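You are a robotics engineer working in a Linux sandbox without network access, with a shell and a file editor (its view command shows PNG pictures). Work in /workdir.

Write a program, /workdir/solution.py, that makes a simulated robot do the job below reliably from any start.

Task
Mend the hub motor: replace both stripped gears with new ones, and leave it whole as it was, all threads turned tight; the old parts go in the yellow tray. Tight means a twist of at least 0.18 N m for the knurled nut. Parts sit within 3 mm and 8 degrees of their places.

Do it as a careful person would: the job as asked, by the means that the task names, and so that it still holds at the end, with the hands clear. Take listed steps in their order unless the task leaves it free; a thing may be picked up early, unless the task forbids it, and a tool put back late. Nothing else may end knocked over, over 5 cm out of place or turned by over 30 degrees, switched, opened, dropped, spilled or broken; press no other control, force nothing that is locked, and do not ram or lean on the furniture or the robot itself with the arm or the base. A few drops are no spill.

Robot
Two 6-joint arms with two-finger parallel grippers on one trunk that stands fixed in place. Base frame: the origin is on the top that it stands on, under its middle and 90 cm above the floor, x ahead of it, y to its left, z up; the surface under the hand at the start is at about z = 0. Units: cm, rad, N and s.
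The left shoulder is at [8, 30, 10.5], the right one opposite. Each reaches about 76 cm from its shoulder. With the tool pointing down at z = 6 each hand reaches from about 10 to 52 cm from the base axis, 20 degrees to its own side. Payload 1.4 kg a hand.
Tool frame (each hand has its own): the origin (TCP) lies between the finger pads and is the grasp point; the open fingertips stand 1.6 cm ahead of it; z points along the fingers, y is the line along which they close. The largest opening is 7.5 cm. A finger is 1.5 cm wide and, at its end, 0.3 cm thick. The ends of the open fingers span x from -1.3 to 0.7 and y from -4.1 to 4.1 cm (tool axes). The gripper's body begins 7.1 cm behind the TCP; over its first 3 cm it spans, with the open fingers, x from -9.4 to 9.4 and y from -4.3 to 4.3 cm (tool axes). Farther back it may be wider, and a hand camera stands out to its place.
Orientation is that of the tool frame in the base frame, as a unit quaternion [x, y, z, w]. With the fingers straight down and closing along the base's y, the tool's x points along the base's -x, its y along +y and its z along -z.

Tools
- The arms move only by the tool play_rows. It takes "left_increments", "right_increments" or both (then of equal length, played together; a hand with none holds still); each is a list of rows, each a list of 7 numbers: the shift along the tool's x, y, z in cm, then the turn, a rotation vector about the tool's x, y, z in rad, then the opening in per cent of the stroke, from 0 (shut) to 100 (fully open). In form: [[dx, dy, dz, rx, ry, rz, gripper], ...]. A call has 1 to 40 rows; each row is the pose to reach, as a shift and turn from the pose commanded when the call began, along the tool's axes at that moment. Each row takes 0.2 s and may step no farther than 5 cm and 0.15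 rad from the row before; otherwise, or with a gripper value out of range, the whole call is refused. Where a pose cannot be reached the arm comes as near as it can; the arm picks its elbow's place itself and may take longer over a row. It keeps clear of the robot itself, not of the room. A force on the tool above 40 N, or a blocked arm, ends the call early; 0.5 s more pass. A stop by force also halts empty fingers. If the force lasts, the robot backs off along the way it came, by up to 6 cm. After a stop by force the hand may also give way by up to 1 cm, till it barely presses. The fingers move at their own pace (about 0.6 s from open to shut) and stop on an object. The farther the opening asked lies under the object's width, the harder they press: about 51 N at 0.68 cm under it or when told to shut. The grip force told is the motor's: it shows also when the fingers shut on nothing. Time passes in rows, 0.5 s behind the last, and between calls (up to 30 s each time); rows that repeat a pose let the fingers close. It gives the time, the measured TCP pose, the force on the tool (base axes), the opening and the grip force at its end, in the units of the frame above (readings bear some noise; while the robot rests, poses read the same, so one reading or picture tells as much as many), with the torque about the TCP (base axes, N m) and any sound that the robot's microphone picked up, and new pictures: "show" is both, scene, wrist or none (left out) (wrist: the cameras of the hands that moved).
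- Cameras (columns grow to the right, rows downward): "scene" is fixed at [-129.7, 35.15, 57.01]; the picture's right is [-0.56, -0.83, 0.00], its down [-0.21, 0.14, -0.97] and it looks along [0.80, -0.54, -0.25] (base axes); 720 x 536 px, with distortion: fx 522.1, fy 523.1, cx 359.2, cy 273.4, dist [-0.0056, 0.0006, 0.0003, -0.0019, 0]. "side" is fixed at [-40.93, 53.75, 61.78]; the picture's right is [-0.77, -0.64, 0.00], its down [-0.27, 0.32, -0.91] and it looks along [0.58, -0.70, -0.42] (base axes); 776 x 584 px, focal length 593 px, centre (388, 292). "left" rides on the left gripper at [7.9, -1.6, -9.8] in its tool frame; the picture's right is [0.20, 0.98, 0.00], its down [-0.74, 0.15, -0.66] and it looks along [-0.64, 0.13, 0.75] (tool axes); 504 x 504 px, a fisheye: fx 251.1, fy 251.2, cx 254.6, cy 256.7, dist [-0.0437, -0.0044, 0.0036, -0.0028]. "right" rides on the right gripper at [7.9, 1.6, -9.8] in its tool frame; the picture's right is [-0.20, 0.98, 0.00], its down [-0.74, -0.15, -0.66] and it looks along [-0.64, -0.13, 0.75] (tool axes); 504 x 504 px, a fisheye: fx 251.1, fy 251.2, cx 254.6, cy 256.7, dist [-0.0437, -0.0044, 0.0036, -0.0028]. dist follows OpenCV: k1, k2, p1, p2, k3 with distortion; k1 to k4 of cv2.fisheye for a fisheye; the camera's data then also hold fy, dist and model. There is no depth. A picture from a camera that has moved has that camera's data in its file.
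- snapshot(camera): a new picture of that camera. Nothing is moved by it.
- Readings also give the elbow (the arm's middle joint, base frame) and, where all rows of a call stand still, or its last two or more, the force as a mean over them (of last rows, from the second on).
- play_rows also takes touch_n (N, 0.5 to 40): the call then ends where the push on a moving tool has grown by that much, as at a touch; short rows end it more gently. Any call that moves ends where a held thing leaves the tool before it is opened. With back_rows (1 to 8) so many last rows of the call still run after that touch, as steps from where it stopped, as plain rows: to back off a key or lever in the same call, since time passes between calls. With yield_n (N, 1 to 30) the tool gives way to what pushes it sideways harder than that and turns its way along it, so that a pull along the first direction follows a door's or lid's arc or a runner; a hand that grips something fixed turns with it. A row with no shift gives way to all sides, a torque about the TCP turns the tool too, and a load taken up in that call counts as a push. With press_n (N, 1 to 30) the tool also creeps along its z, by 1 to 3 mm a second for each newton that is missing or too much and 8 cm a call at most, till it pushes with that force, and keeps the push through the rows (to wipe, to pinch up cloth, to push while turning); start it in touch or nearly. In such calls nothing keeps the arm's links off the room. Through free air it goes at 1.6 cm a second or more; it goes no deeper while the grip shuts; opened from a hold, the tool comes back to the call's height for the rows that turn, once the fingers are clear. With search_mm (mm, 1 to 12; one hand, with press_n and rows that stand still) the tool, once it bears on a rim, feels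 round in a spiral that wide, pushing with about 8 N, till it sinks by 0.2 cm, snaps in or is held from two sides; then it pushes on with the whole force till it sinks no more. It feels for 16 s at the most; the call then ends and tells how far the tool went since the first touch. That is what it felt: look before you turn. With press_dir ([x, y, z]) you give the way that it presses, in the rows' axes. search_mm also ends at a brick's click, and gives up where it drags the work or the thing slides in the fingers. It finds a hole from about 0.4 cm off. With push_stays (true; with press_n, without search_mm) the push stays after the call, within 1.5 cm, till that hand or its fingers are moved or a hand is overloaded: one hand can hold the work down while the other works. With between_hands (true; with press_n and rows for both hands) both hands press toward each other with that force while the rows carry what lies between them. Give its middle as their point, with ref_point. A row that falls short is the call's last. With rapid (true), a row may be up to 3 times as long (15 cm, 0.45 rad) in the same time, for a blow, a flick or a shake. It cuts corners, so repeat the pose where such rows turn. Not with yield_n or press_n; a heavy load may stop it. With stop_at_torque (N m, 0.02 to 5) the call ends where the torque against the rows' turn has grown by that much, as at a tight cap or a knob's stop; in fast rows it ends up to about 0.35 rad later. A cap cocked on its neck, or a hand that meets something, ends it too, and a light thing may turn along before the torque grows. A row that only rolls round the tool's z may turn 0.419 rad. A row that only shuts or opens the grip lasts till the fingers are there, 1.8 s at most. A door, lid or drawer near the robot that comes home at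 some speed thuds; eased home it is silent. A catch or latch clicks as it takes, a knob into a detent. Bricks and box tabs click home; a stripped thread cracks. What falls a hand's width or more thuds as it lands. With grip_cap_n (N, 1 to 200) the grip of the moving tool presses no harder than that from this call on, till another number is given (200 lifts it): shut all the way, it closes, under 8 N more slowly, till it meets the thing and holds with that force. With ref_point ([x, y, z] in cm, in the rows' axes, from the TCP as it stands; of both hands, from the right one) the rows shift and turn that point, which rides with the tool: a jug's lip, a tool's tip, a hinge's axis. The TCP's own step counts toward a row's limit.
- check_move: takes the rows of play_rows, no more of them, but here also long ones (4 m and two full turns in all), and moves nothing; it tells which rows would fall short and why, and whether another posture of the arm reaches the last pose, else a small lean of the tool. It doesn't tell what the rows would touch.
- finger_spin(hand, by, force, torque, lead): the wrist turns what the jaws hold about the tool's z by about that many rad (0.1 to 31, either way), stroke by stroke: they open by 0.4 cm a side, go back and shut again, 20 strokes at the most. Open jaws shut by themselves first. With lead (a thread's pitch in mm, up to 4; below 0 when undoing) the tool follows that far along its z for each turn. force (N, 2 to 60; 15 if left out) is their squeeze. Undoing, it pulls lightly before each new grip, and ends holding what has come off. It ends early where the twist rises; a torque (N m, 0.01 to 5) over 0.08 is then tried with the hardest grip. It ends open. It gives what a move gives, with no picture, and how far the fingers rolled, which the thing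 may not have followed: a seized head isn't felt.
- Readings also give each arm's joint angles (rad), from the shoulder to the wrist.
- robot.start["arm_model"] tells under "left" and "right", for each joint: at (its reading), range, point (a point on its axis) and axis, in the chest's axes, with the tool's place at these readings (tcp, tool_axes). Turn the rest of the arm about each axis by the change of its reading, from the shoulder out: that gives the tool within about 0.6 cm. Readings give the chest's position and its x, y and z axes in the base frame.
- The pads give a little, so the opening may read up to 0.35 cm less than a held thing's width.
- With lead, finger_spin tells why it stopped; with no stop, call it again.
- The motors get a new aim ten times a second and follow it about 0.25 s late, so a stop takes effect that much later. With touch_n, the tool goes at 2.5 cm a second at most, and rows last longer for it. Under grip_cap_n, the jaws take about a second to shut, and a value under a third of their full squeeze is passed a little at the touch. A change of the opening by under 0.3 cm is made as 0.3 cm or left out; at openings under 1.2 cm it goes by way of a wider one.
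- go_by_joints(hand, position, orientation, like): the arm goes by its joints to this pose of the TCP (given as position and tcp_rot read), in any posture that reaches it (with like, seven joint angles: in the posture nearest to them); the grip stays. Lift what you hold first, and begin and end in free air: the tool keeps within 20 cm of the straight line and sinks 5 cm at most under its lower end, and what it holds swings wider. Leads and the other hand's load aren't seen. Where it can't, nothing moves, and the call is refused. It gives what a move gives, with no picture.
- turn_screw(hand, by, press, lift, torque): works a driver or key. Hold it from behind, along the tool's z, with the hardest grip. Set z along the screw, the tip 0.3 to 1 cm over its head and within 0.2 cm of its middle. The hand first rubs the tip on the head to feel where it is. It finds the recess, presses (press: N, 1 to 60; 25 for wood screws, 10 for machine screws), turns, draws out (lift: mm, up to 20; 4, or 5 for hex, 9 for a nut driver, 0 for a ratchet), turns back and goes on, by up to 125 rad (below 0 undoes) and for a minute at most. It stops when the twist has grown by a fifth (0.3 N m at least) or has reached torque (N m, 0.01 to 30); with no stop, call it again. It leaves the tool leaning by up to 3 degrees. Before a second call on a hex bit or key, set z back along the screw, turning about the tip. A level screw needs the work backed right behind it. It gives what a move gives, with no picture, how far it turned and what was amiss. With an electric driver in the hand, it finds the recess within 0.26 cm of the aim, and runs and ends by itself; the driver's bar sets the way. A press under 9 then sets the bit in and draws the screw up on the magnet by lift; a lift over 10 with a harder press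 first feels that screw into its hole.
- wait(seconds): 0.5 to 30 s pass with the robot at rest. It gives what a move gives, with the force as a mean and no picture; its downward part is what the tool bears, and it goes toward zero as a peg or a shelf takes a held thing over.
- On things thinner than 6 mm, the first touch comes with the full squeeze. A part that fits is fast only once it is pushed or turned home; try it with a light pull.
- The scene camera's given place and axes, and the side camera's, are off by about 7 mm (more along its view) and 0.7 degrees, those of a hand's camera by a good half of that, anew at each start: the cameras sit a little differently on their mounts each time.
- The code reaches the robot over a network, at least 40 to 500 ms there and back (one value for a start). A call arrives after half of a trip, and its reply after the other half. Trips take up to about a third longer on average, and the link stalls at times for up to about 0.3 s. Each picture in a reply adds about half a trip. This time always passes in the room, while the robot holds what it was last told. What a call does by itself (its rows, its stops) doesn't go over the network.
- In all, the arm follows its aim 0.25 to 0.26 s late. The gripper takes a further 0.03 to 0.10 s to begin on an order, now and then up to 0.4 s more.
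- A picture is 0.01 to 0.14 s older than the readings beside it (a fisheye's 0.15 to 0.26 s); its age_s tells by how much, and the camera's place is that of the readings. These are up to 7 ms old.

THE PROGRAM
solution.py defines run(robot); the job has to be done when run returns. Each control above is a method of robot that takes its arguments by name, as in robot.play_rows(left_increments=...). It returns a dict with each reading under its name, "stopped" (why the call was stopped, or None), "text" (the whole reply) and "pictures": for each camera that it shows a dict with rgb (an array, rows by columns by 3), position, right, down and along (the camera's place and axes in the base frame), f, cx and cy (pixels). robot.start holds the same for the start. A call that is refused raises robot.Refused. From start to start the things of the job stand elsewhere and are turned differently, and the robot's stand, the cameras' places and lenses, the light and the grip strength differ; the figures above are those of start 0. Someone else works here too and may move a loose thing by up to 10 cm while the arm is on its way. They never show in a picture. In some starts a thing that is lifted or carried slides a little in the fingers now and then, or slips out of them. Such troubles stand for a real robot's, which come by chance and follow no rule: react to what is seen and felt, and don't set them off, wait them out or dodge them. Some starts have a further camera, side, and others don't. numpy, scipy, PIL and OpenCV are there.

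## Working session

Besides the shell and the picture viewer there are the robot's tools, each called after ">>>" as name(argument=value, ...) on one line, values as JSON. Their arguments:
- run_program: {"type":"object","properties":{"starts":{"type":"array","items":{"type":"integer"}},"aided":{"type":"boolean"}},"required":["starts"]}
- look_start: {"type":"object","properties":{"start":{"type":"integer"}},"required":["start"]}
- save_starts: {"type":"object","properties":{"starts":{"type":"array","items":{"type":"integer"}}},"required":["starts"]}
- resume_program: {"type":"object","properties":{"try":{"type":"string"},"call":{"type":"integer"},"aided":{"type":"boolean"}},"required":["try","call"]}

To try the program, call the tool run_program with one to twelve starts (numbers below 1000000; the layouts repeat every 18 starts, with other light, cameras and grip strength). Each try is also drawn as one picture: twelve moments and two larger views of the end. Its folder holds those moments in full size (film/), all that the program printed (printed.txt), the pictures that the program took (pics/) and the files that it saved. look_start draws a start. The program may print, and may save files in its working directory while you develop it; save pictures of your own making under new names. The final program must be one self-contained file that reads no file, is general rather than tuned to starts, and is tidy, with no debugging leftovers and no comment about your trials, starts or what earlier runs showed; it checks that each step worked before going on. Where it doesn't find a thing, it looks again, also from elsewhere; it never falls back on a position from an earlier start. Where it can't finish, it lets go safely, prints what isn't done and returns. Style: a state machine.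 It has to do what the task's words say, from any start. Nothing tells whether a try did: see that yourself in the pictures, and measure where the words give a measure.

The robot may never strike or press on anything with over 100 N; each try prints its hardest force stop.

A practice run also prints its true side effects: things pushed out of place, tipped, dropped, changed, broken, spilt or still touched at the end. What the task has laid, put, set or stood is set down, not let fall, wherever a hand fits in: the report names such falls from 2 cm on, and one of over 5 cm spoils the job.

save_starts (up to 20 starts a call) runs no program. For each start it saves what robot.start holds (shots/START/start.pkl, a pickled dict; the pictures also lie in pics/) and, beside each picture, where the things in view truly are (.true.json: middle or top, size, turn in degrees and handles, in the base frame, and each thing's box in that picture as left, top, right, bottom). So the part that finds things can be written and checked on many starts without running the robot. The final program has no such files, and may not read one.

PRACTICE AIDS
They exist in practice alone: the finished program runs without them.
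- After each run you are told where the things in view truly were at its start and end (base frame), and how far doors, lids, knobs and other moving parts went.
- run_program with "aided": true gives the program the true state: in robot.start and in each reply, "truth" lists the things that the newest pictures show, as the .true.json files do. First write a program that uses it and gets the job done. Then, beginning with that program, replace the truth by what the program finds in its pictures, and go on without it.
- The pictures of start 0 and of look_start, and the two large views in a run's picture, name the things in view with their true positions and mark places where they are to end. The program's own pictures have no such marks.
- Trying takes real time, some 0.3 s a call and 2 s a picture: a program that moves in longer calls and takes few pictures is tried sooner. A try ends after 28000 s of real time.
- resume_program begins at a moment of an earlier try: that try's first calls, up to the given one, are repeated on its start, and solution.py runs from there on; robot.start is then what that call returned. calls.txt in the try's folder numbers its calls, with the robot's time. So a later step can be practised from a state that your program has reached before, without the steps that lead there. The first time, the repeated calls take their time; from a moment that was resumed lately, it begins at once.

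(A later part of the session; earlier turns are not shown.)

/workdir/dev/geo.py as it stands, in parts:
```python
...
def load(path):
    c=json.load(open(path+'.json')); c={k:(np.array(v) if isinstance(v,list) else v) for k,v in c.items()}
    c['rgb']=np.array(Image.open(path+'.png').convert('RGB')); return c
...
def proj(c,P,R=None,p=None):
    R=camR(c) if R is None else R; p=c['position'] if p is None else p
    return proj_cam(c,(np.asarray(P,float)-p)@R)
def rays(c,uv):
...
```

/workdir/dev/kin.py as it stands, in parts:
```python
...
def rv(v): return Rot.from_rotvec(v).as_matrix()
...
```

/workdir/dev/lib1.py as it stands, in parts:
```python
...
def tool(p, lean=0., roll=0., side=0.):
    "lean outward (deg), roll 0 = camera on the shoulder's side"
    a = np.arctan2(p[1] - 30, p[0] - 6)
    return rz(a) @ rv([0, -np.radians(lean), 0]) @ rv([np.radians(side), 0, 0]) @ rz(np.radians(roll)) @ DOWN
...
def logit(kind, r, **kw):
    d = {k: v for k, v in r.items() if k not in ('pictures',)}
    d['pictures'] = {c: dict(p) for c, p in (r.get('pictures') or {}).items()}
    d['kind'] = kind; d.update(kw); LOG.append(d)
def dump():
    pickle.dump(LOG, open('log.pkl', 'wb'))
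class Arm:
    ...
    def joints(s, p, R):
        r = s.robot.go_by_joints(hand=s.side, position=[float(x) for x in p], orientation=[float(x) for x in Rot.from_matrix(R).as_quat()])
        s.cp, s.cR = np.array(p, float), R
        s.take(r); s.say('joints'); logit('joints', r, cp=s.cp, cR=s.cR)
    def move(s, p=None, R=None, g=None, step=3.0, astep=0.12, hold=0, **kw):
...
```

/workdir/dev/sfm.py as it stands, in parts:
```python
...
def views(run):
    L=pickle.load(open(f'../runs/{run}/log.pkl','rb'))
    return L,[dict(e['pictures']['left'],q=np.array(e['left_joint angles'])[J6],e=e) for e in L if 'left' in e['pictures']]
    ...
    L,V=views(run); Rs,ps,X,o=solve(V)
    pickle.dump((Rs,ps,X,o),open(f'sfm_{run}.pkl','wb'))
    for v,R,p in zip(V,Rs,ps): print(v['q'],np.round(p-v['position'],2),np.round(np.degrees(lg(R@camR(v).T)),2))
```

View /workdir/pics/m.png

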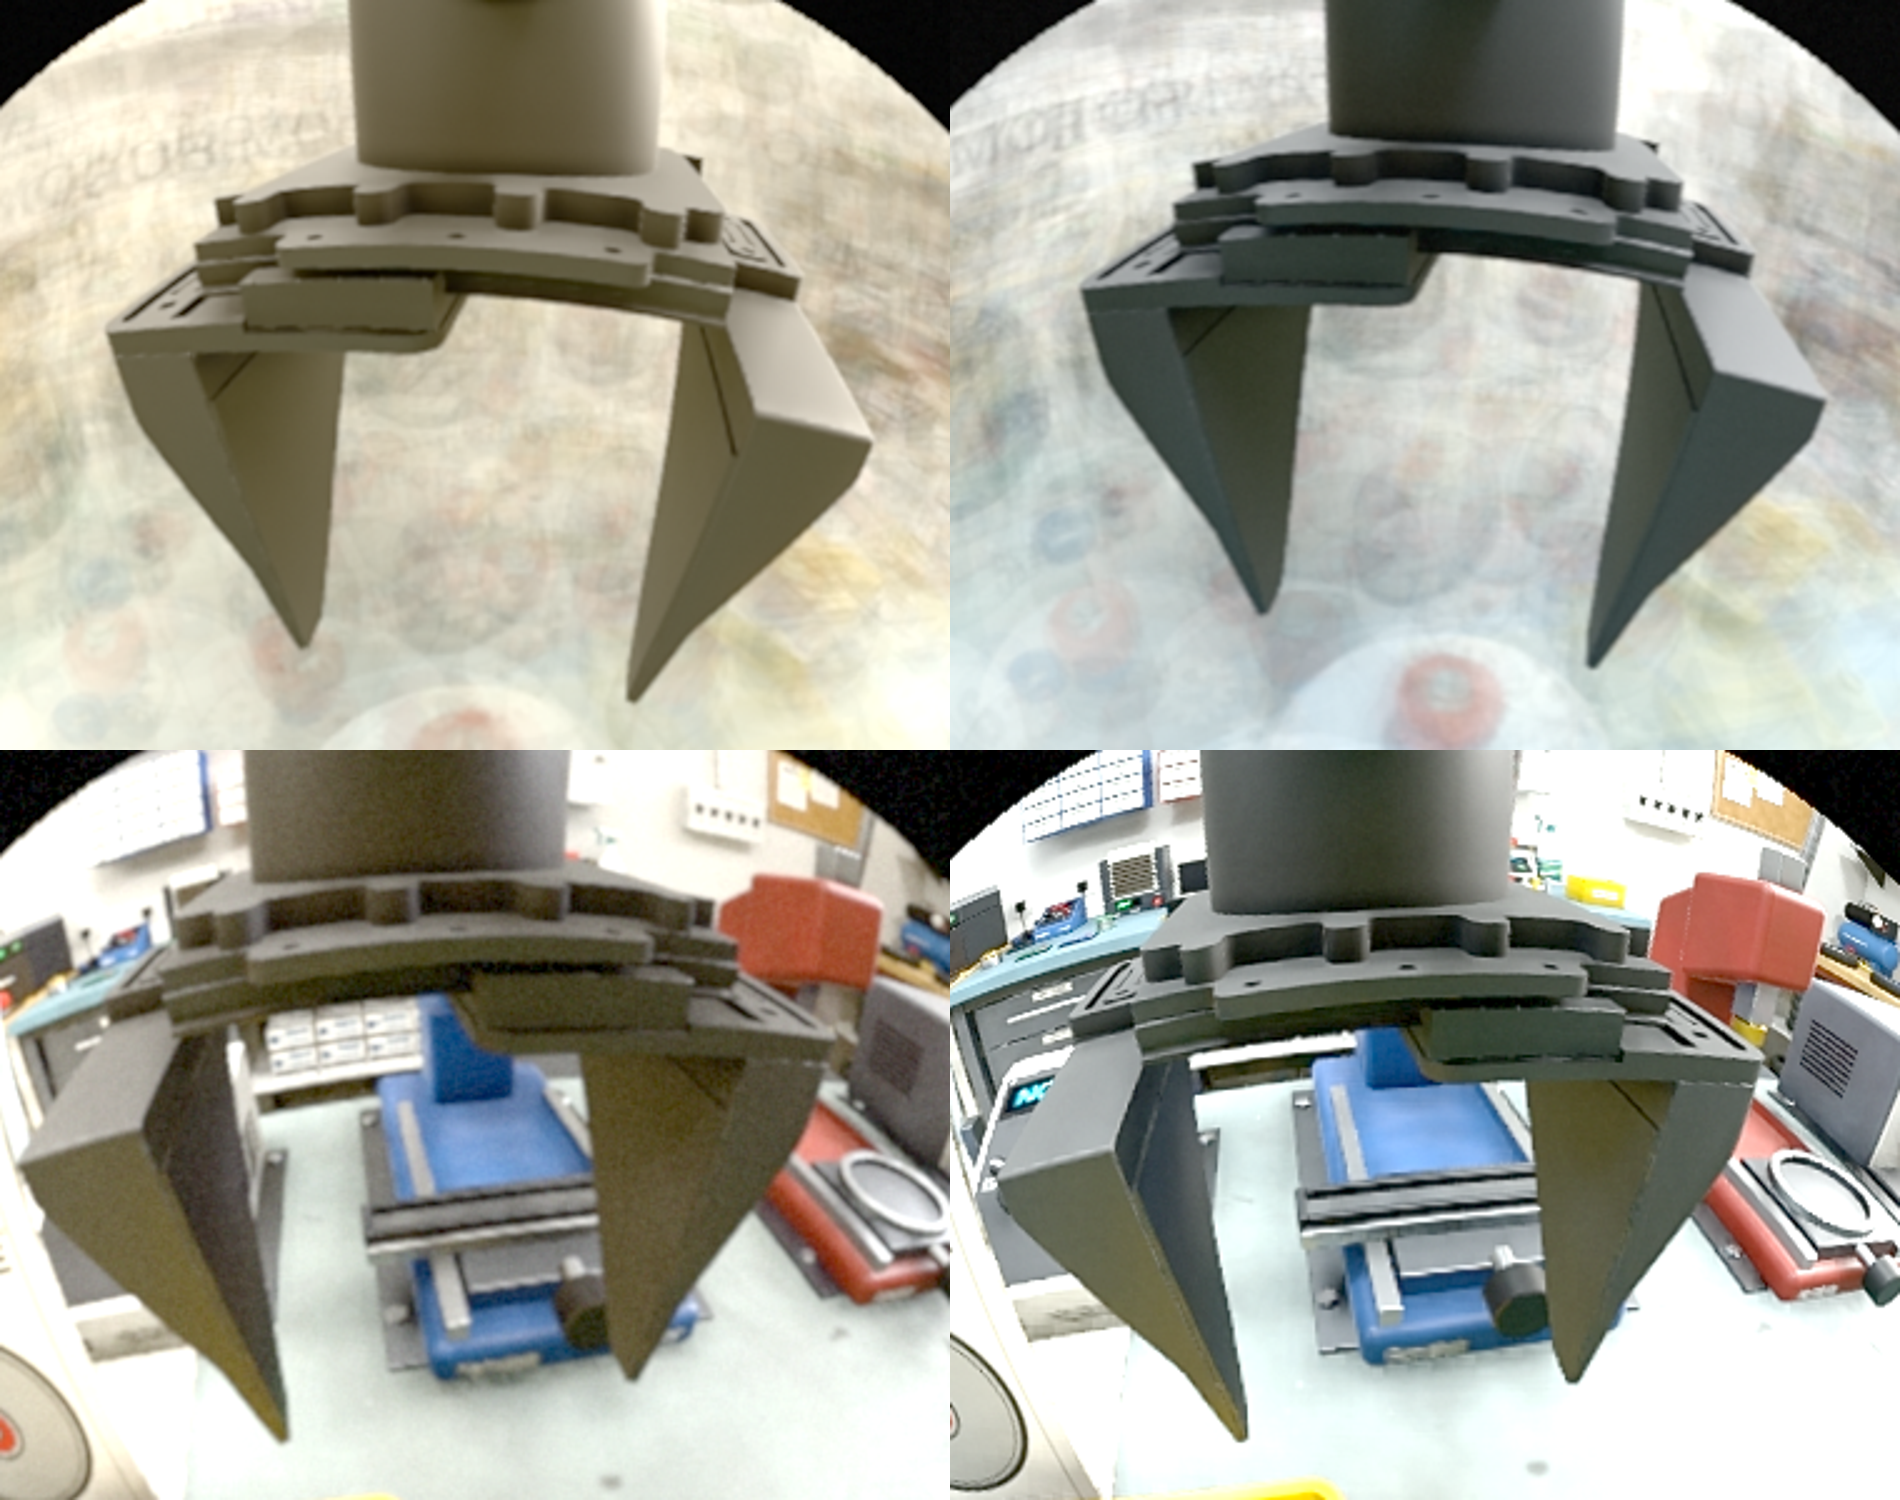

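```bash
cd /workdir/dev; cat > edge.py <<'EOF'
from sfm import *
from scipy.optimize import least_squares
from scipy.ndimage import gaussian_filter1d
np.set_printoptions(suppress=True,precision=3,linewidth=200)
def grip_mask(V):
    G=np.array([cv2.cvtColor(v['rgb'],cv2.COLOR_RGB2GRAY) for v in V])
    dark=(np.percentile(G,70,axis=0)<75).astype(np.uint8)
    return cv2.dilate(cv2.morphologyEx(dark,cv2.MORPH_OPEN,np.ones((5,5))),np.ones((9,9)))>0
def search(img,uv,n,reach,sign=0):
    t=np.arange(-reach-2,reach+2.01,.5); P=(uv[:,None]+t[None,:,None]*n[:,None]).astype(np.float32)
    prof=cv2.remap(img,P[...,0],P[...,1],cv2.INTER_CUBIC)
    g=gaussian_filter1d(prof,1.2,axis=1,order=1)*2
    s=np.linalg.norm(g,axis=2)
    if np.any(sign): s=s*((g.sum(2)*np.reshape(sign,(-1,1)))>=0)
    w=s[:,3:-3]*np.exp(-.5*(t[3:-3]/(reach+.5))**2); k=w.argmax(1)+3; i=np.arange(len(k))
    a,b,c=s[i,k-1],s[i,k],s[i,k+1]; ok=(b>=a)&(b>=c)&(b>6)
    return t[k]+.25*(a-c)/np.minimum(a-2*b+c,-1e-6),ok,b
def efit(V,poses,model,x0,mask,reaches=(8,5,3,2,2),sig=None,draw=None):
    x=np.array(x0,float); imgs=[v['rgb'].astype(np.float32) for v in V]
    for reach in reaches:
        obs=[]
        for v,im,(R,p) in zip(V,imgs,poses):
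            P,T,vis,sg,lab=model(x,p); uv=proj(v,P,R,p); d=proj(v,P+T*.01,R,p)-uv; d/=np.linalg.norm(d,axis=1)[:,None]; n=np.c_[-d[:,1],d[:,0]]
            vis=vis&(np.hypot(uv[:,0]-v['cx'],uv[:,1]-v['cy'])<245)&(uv>3).all(1)&(uv<500).all(1)
            ij=np.clip(uv,0,503).astype(int); vis&=~mask[ij[:,1],ij[:,0]]
            t,ok,b=search(im,uv,n,reach,sg); ok&=vis
            obs.append((ok,uv[ok]+n[ok]*t[ok,None],n[ok],lab[ok]))
        def res(x):
            r=[((proj(v,model(x,p)[0][o[0]],R,p)-o[1])*o[2]).sum(1) for v,(R,p),o in zip(V,poses,obs)]
            return np.concatenate(r+([(x-x0)/sig*.3] if sig is not None else []))
        r=least_squares(res,x,loss='cauchy',f_scale=max(.3,reach/6),max_nfev=8); x=r.x
    lab=np.concatenate([o[3] for o in obs]); f=r.fun[:len(lab)]
    print({int(l):(int((lab==l).sum()),round(float(np.median(f[lab==l])),2),round(float(np.median(abs(f[lab==l]))),2)) for l in np.unique(lab)})
    return x
def circle(r,z,n=60):
    a=np.arange(n)*2*np.pi/n; return np.c_[r*np.cos(a),r*np.sin(a),np.full(n,z)],np.c_[-np.sin(a),np.cos(a),np.zeros(n)]
def ortho(v,R,p,c,half,res=20,G=np.eye(3)):
    t=(np.arange(int(2*half*res))+.5)/res-half; P=np.stack([-t[:,None]+0*t,-t[None,:]+0*t[:,None],np.zeros((len(t),len(t)))],-1)@G.T+c
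    uv=proj(v,P,R,p).astype(np.float32); return cv2.remap(v['rgb'],uv[...,0],uv[...,1],cv2.INTER_CUBIC)
def over(v,R,p,P,s=4,box=None,col=(0,255,0)):
    im=cv2.resize(v['rgb'],None,fx=s,fy=s,interpolation=cv2.INTER_CUBIC)
    uv=proj(v,P,R,p)
    for u in (uv+.5)*s-.5: cv2.circle(im,(int(round(u[0])),int(round(u[1]))),1,col,-1)
    if box:
        c=((uv.min(0)+uv.max(0))/2*s).astype(int); im=cv2.getRectSubPix(im,(box,box),(float(c[0]),float(c[1])))
    return im[::-1,::-1]
EOF
cat > m1.py <<'EOF'
from edge import *
ims=[]
for run,c0,g0 in [('003_start0',[31.8,6.3,9.4],[0,0]),('003_start3',[32.8,5.,9.2],[0,0])]:
    L,V=views(run); Rs,ps,X,o=pickle.load(open(f'sfm_{run}.pkl','rb')); mask=grip_mask(V); V=V[:21]; poses=list(zip(Rs,ps))[:21]
    def m0(x,p):
        G=rv([x[3],x[4],0]); P,T=circle(x[5],0); return P@G.T+x[:3],T@G.T,np.ones(60,bool),np.ones(60)*-1,np.zeros(60)
    x=efit(V,poses,m0,[*c0,*g0,5.8],mask,(20,12,8,5,3,2,2)); print('cover',x[:3],np.degrees(x[3:5]),x[5])
    G=rv([x[3],x[4],0]); c=x[:3]
    def mb(y,p):
        H=rv(y[:3]); t=np.linspace(0,1,50)[:,None]; a,b,d,e=y[4:8]; z=y[3]
        C=np.array([[a,b,z],[a,d,z],[e,d,z],[e,b,z]]); P=np.concatenate([C[i]*(1-t)+C[(i+1)%4]*t for i in range(4)]); T=np.concatenate([np.tile(C[(i+1)%4]-C[i],(50,1))/20 for i in range(4)])
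        return P@H.T+c,T@H.T,np.repeat([1,1,0,1],50)>0,np.zeros(200),np.repeat(np.arange(4),50)
    y=efit(V,poses,mb,[x[3],x[4],0,-8.2,-11.4,17.8,-34.2,10.6],mask,(10,6,4,3,2),sig=np.array([1,1,1,9,9,9,9,1.]));print('board',np.degrees(y[:3]),y[3:])
    C=np.array([[5.8,-2.6],[1.75,1.0],[1.75,0],[1.45,3.1],[1.45,2.0],[1.2,1.0],[.5,3.5]]); near=np.array([1,1,1,0,1,1,0])
    def mc(y,p):
        Ps=[];Ts=[];vs=[]
        for (r,z),nr in zip(y.reshape(-1,2),near):
            P,T=circle(r,z,40); e=G.T@(p-c); Ps.append(P@G.T+c);Ts.append(T@G.T); vs.append((P[:,:2]@e[:2]>r*r*1.3) if nr else np.ones(40,bool))
        return np.concatenate(Ps),np.concatenate(Ts),np.concatenate(vs),np.zeros(40*len(C)),np.repeat(np.arange(len(C)),40)
    y2=efit(V,poses,mc,C.ravel(),mask,(3,2,2,1.5),sig=np.full(C.size,.5));print(y2.reshape(-1,2))
    for k in (3,12):
        P=np.concatenate([m0(x,ps[k])[0],mc(y2,ps[k])[0][mc(y2,ps[k])[2]]]); ims.append(over(V[k],*poses[k],P,5,900))
Image.fromarray(np.vstack([np.hstack(ims[:2]),np.hstack(ims[2:])])).save('../pics/m.png')
EOF
time python3 m1.py
```

```text
{0: (888, -0.01, 0.16)}
cover [32.091  6.333  8.847] [-1.128  1.085] 5.385329043944216
{0: (641, 0.04, 0.32), 1: (592, -0.02, 0.25), 3: (572, 0.01, 0.31)}
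board [-1.059  0.947  0.788] [ -8.09  -11.307  17.684 -33.953  10.308]
{0: (197, -0.02, 0.18), 1: (217, -0.06, 0.48), 2: (222, 0.04, 0.21), 3: (473, -0.0, 0.19), 4: (210, -0.0, 0.15), 5: (228, 0.03, 0.14), 6: (437, 0.0, 0.42)}
[[ 5.748 -2.451]
 [ 1.777  1.069]
 [ 2.015  0.103]
 [ 1.433  3.239]
 [ 1.429  2.16 ]
 [ 1.17   1.229]
 [ 0.567  3.585]]
{0: (928, -0.01, 0.13)}
cover [32.088  4.743  9.178] [-1.637 -0.023] 5.408034518744665
{0: (661, 0.04, 0.39), 1: (668, -0.02, 0.19), 3: (607, -0.01, 0.37)}
board [-1.771 -0.473  0.719] [ -8.05  -11.412  17.774 -33.888  11.668]
{0: (187, -0.01, 0.2), 1: (209, -0.04, 0.42), 2: (244, 0.02, 0.18), 3: (463, -0.0, 0.19), 4: (209, -0.01, 0.19), 5: (232, 0.01, 0.14), 6: (506, -0.0, 0.14)}
[[ 5.77  -2.449]
 [ 1.79   1.072]
 [ 2.016  0.075]
 [ 1.439  3.249]
 [ 1.433  2.171]
 [ 1.176  1.223]
 [ 0.507  3.708]]
real	0m7.840s
user	0m12.775s
sys	0m0.136s
```

View /workdir/pics/m.png

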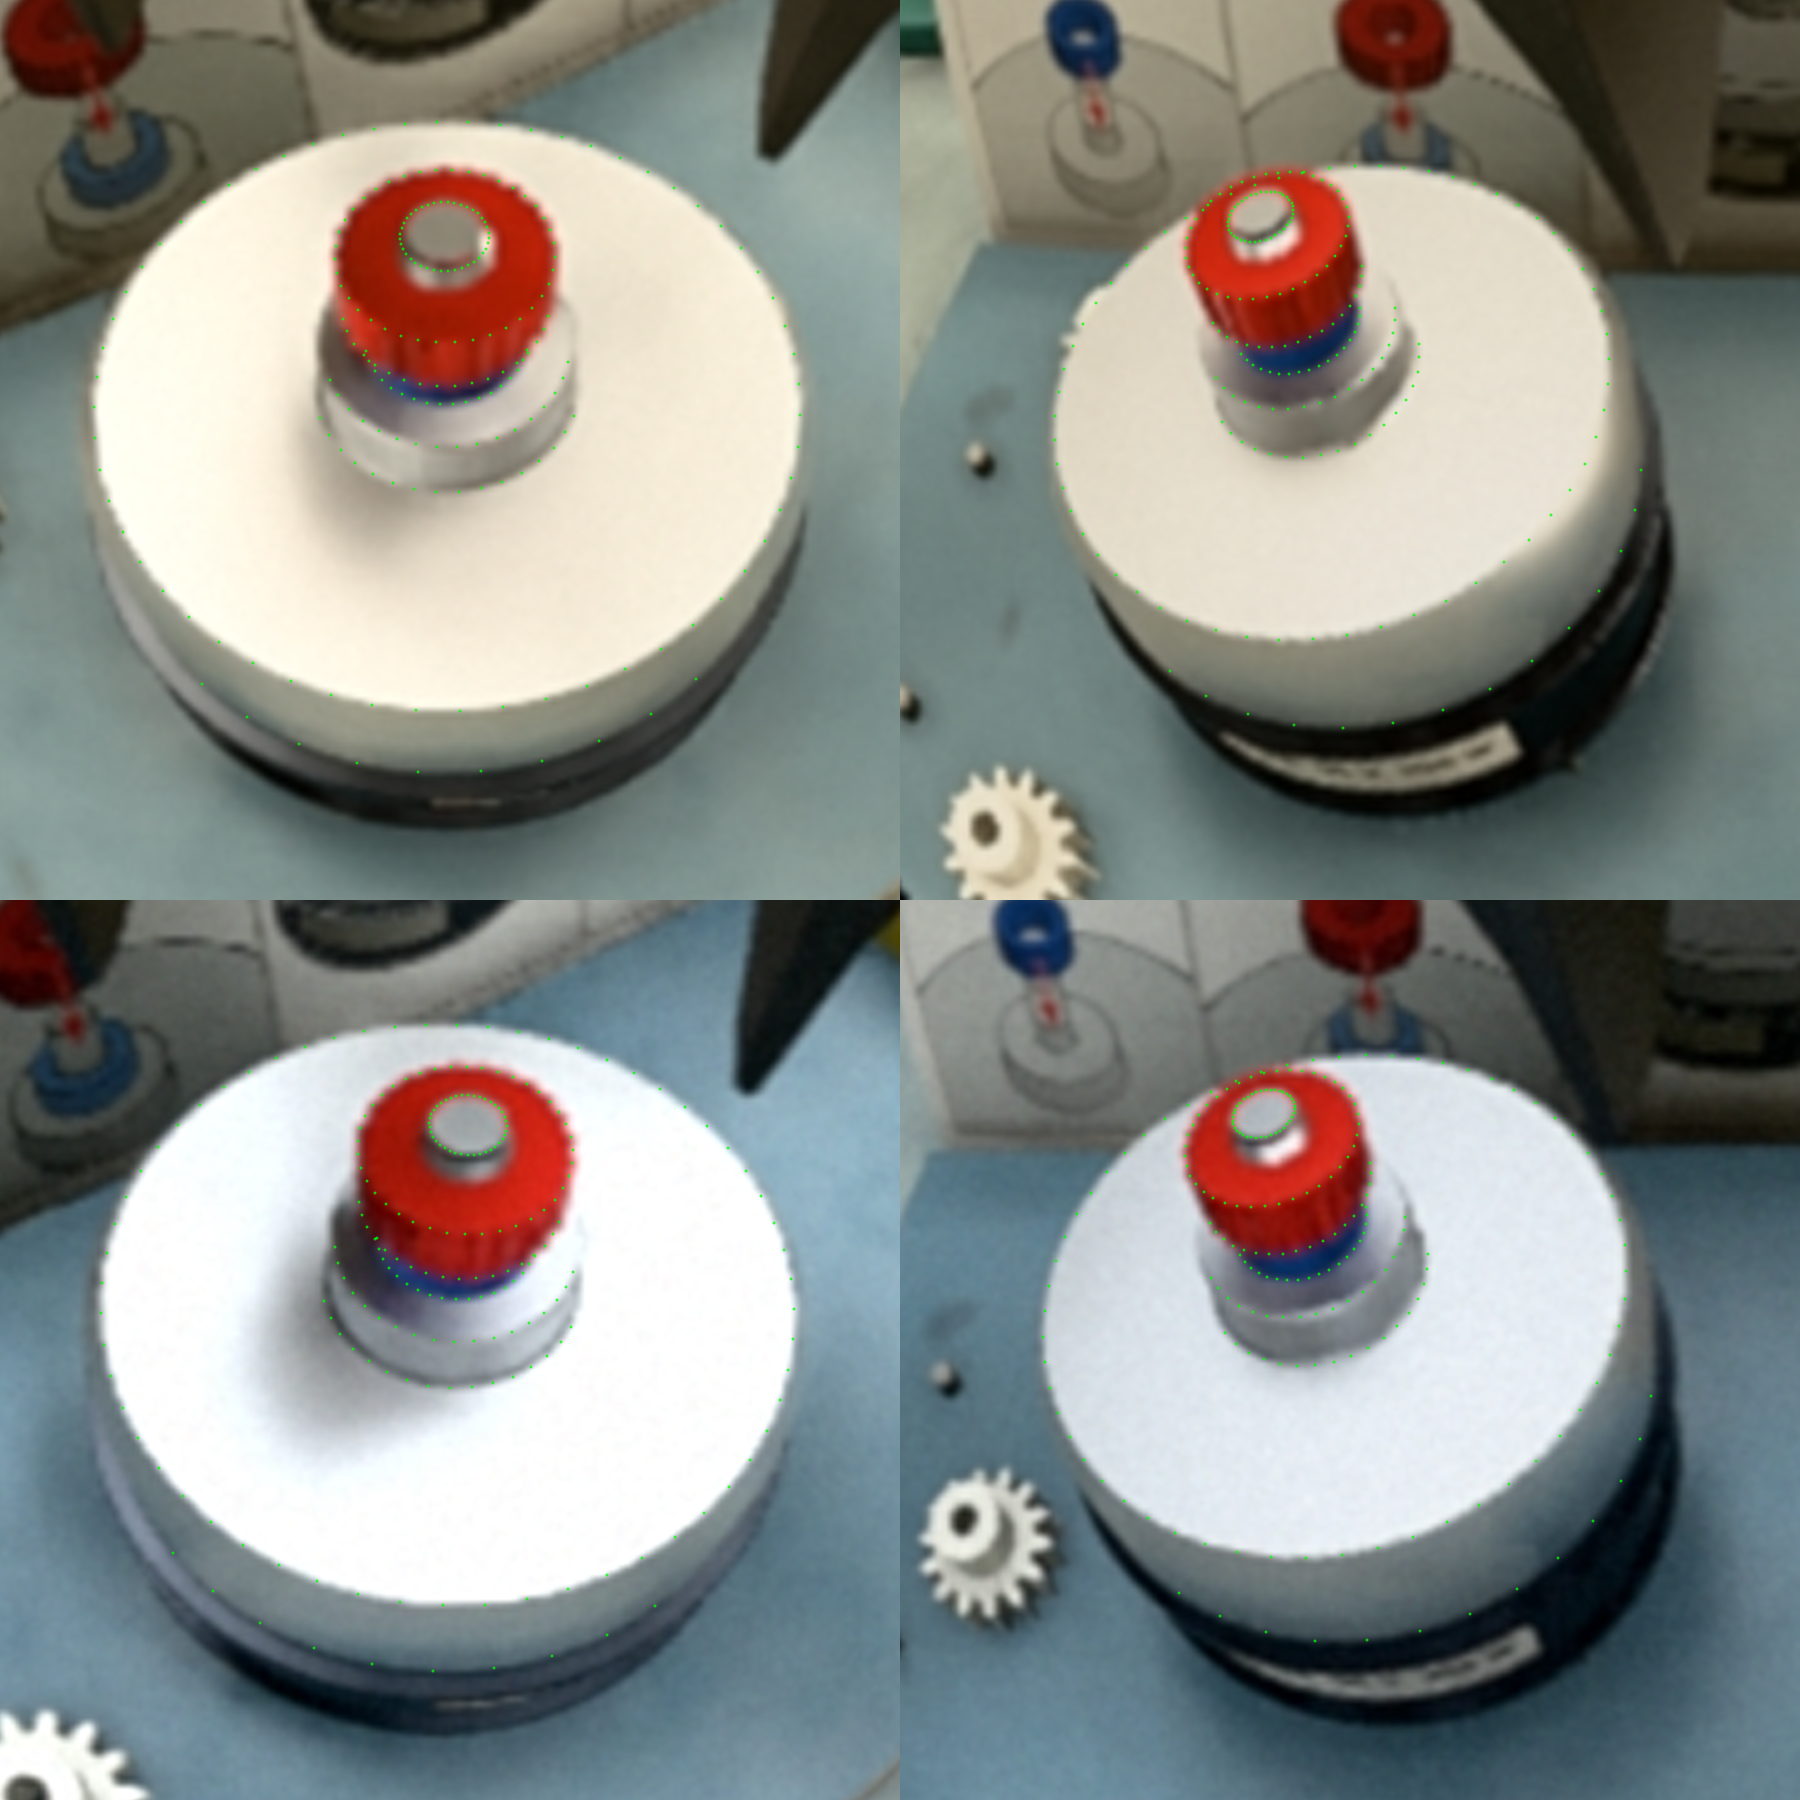

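```bash
cd /workdir/dev; python3 -c "
from edge import *
L,V=views('003_start0')
im=np.array([v['rgb'] for v in V[:21]]).astype(float).mean(0)
im=(255*(np.clip(im/200,0,1))**.6).astype(np.uint8)
x0,y0,x1,y1=80,195,410,390; s=6
i=cv2.resize(im[y0:y1,x0:x1],None,fx=s,fy=s,interpolation=cv2.INTER_CUBIC)
for x in range(x0,x1,10):
    X=int((x-x0+.5)*s); cv2.line(i,(X,0),(X,8),(255,0,0),1); cv2.putText(i,str(x),(X-12,20),0,.4,(255,0,0),1)
    for y in range(200,y1,10):
        Y=int((y-y0+.5)*s); cv2.circle(i,(X,Y),1,(0,0,255),-1)
        if x==x0: cv2.putText(i,str(y),(6,Y+4),0,.4,(255,0,0),1)
Image.fromarray(i).save('../pics/m.png')
"
```

```text
(no output)
```

View /workdir/pics/m.png

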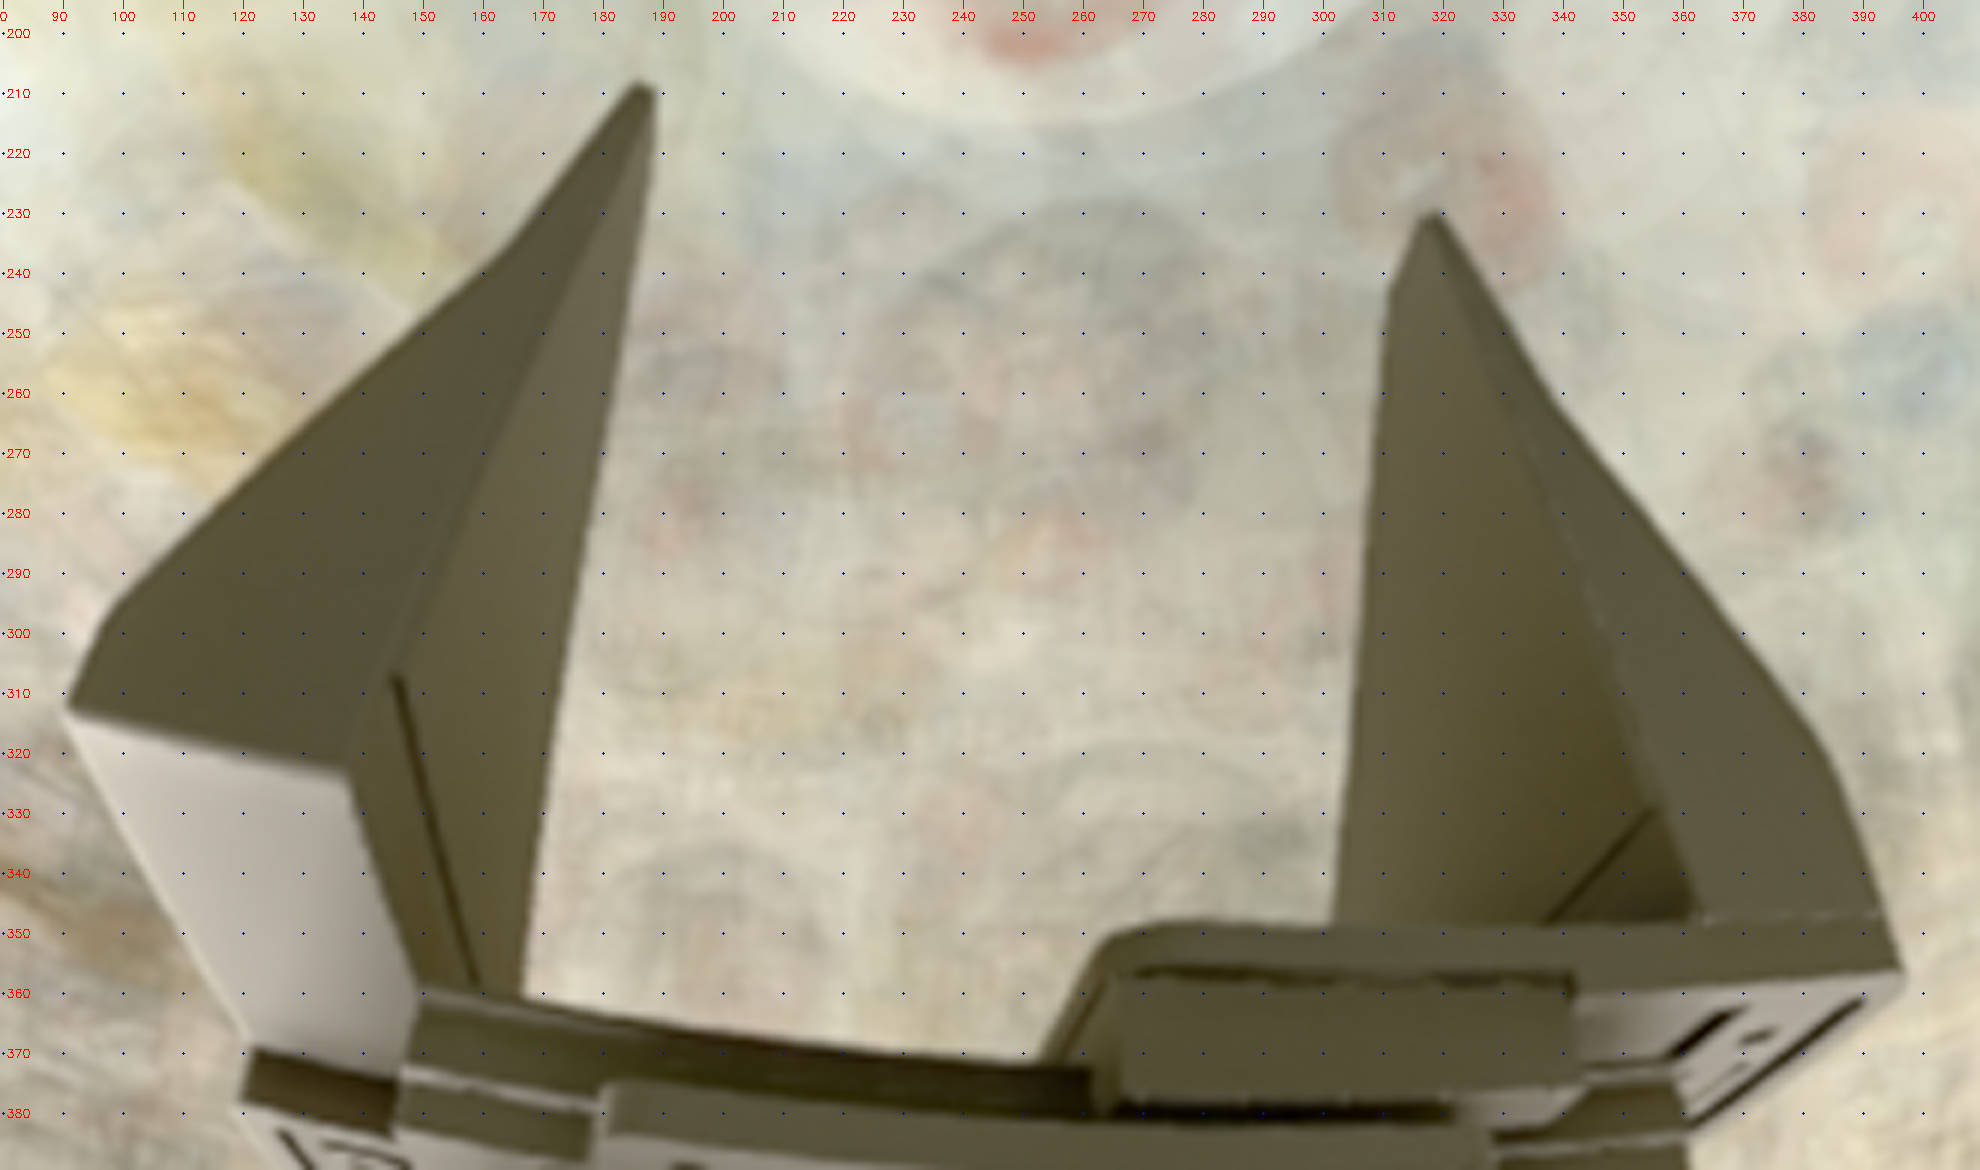

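```bash
cd /workdir/dev; python3 -c "
from edge import *
L,V=views('003_start0'); v=V[0]
Rc=rv(np.radians([-0.8,-0.15,0.17]))@rv([-0.5996,-0.487,1.3035]); pc=np.array([7.866,-1.53,-9.75])+[0.19,-0.15,-0.79]
for y,pts in [(-3.75,[(188.6,209.5),(188.4,220),(184,250),(167,358),(137.5,324),(183,218),(160,270)]),(3.75,[(316.5,230.5),(311,243),(301.7,347),(319,231),(333,265),(362,346)]),(-4.05,[(185.5,208)]),(4.05,[(319.5,230)])]:
    for u in pts:
        d=Rc@rays(v,u); print(u,pc+d*(y-pc[1])/d[1])
"
cat > e3.py <<'EOF'
def run(robot):
    logit('start', robot.start)
    L = Arm(robot, 'left')
    try:
        p = [26, 30, 15]; L.joints(p, tool(p, 0))
        for g in (70, 40, 15, 100):
            L.move(g=g, hold=2, show='wrist')
        views = [([26, 20, 17], 8, 10), ([31.8, 6.3, 17], 10, -40), ([31.8, 6.3, 17], 10, 20), ([31.8, 6.3, 17], 10, 80), ([31.8, 6.3, 22], 20, 20), ([28, -2, 17], 12, 40), ([24, 10, 18], 6, 30),
                 ([23, 18, 12], 0, 50), ([34, 22, 10], 0, -20), ([26, 32, 12], 0, -30), ([26, 22, 16], 25, -10)]
        for p, lean, roll in views:
            L.move(p, tool(p, lean, roll), hold=2, show='wrist')
    finally:
        dump()
EOF
cat kin.py lib1.py e3.py > ../solution.py
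```

```text
(188.6, 209.5) [ 0.558 -3.75   1.393]
(188.4, 220) [-0.258 -3.75   1.544]
(184, 250) [-1.665 -3.75   0.468]
(167, 358) [-4.281 -3.75  -5.214]
(137.5, 324) [ 1.946 -3.75  -7.031]
(183, 218) [ 0.969 -3.75  -0.128]
(160, 270) [ 1.454 -3.75  -4.341]
(316.5, 230.5) [0.613 3.75  1.288]
(311, 243) [-0.374  3.75   1.318]
(301.7, 347) [-4.205  3.75  -3.705]
(319, 231) [0.831 3.75  0.94 ]
(333, 265) [ 0.994  3.75  -2.092]
(362, 346) [ 1.271  3.75  -6.711]
(185.5, 208) [ 0.251 -4.05   2.002]
(319.5, 230) [0.515 4.05  1.564]
```

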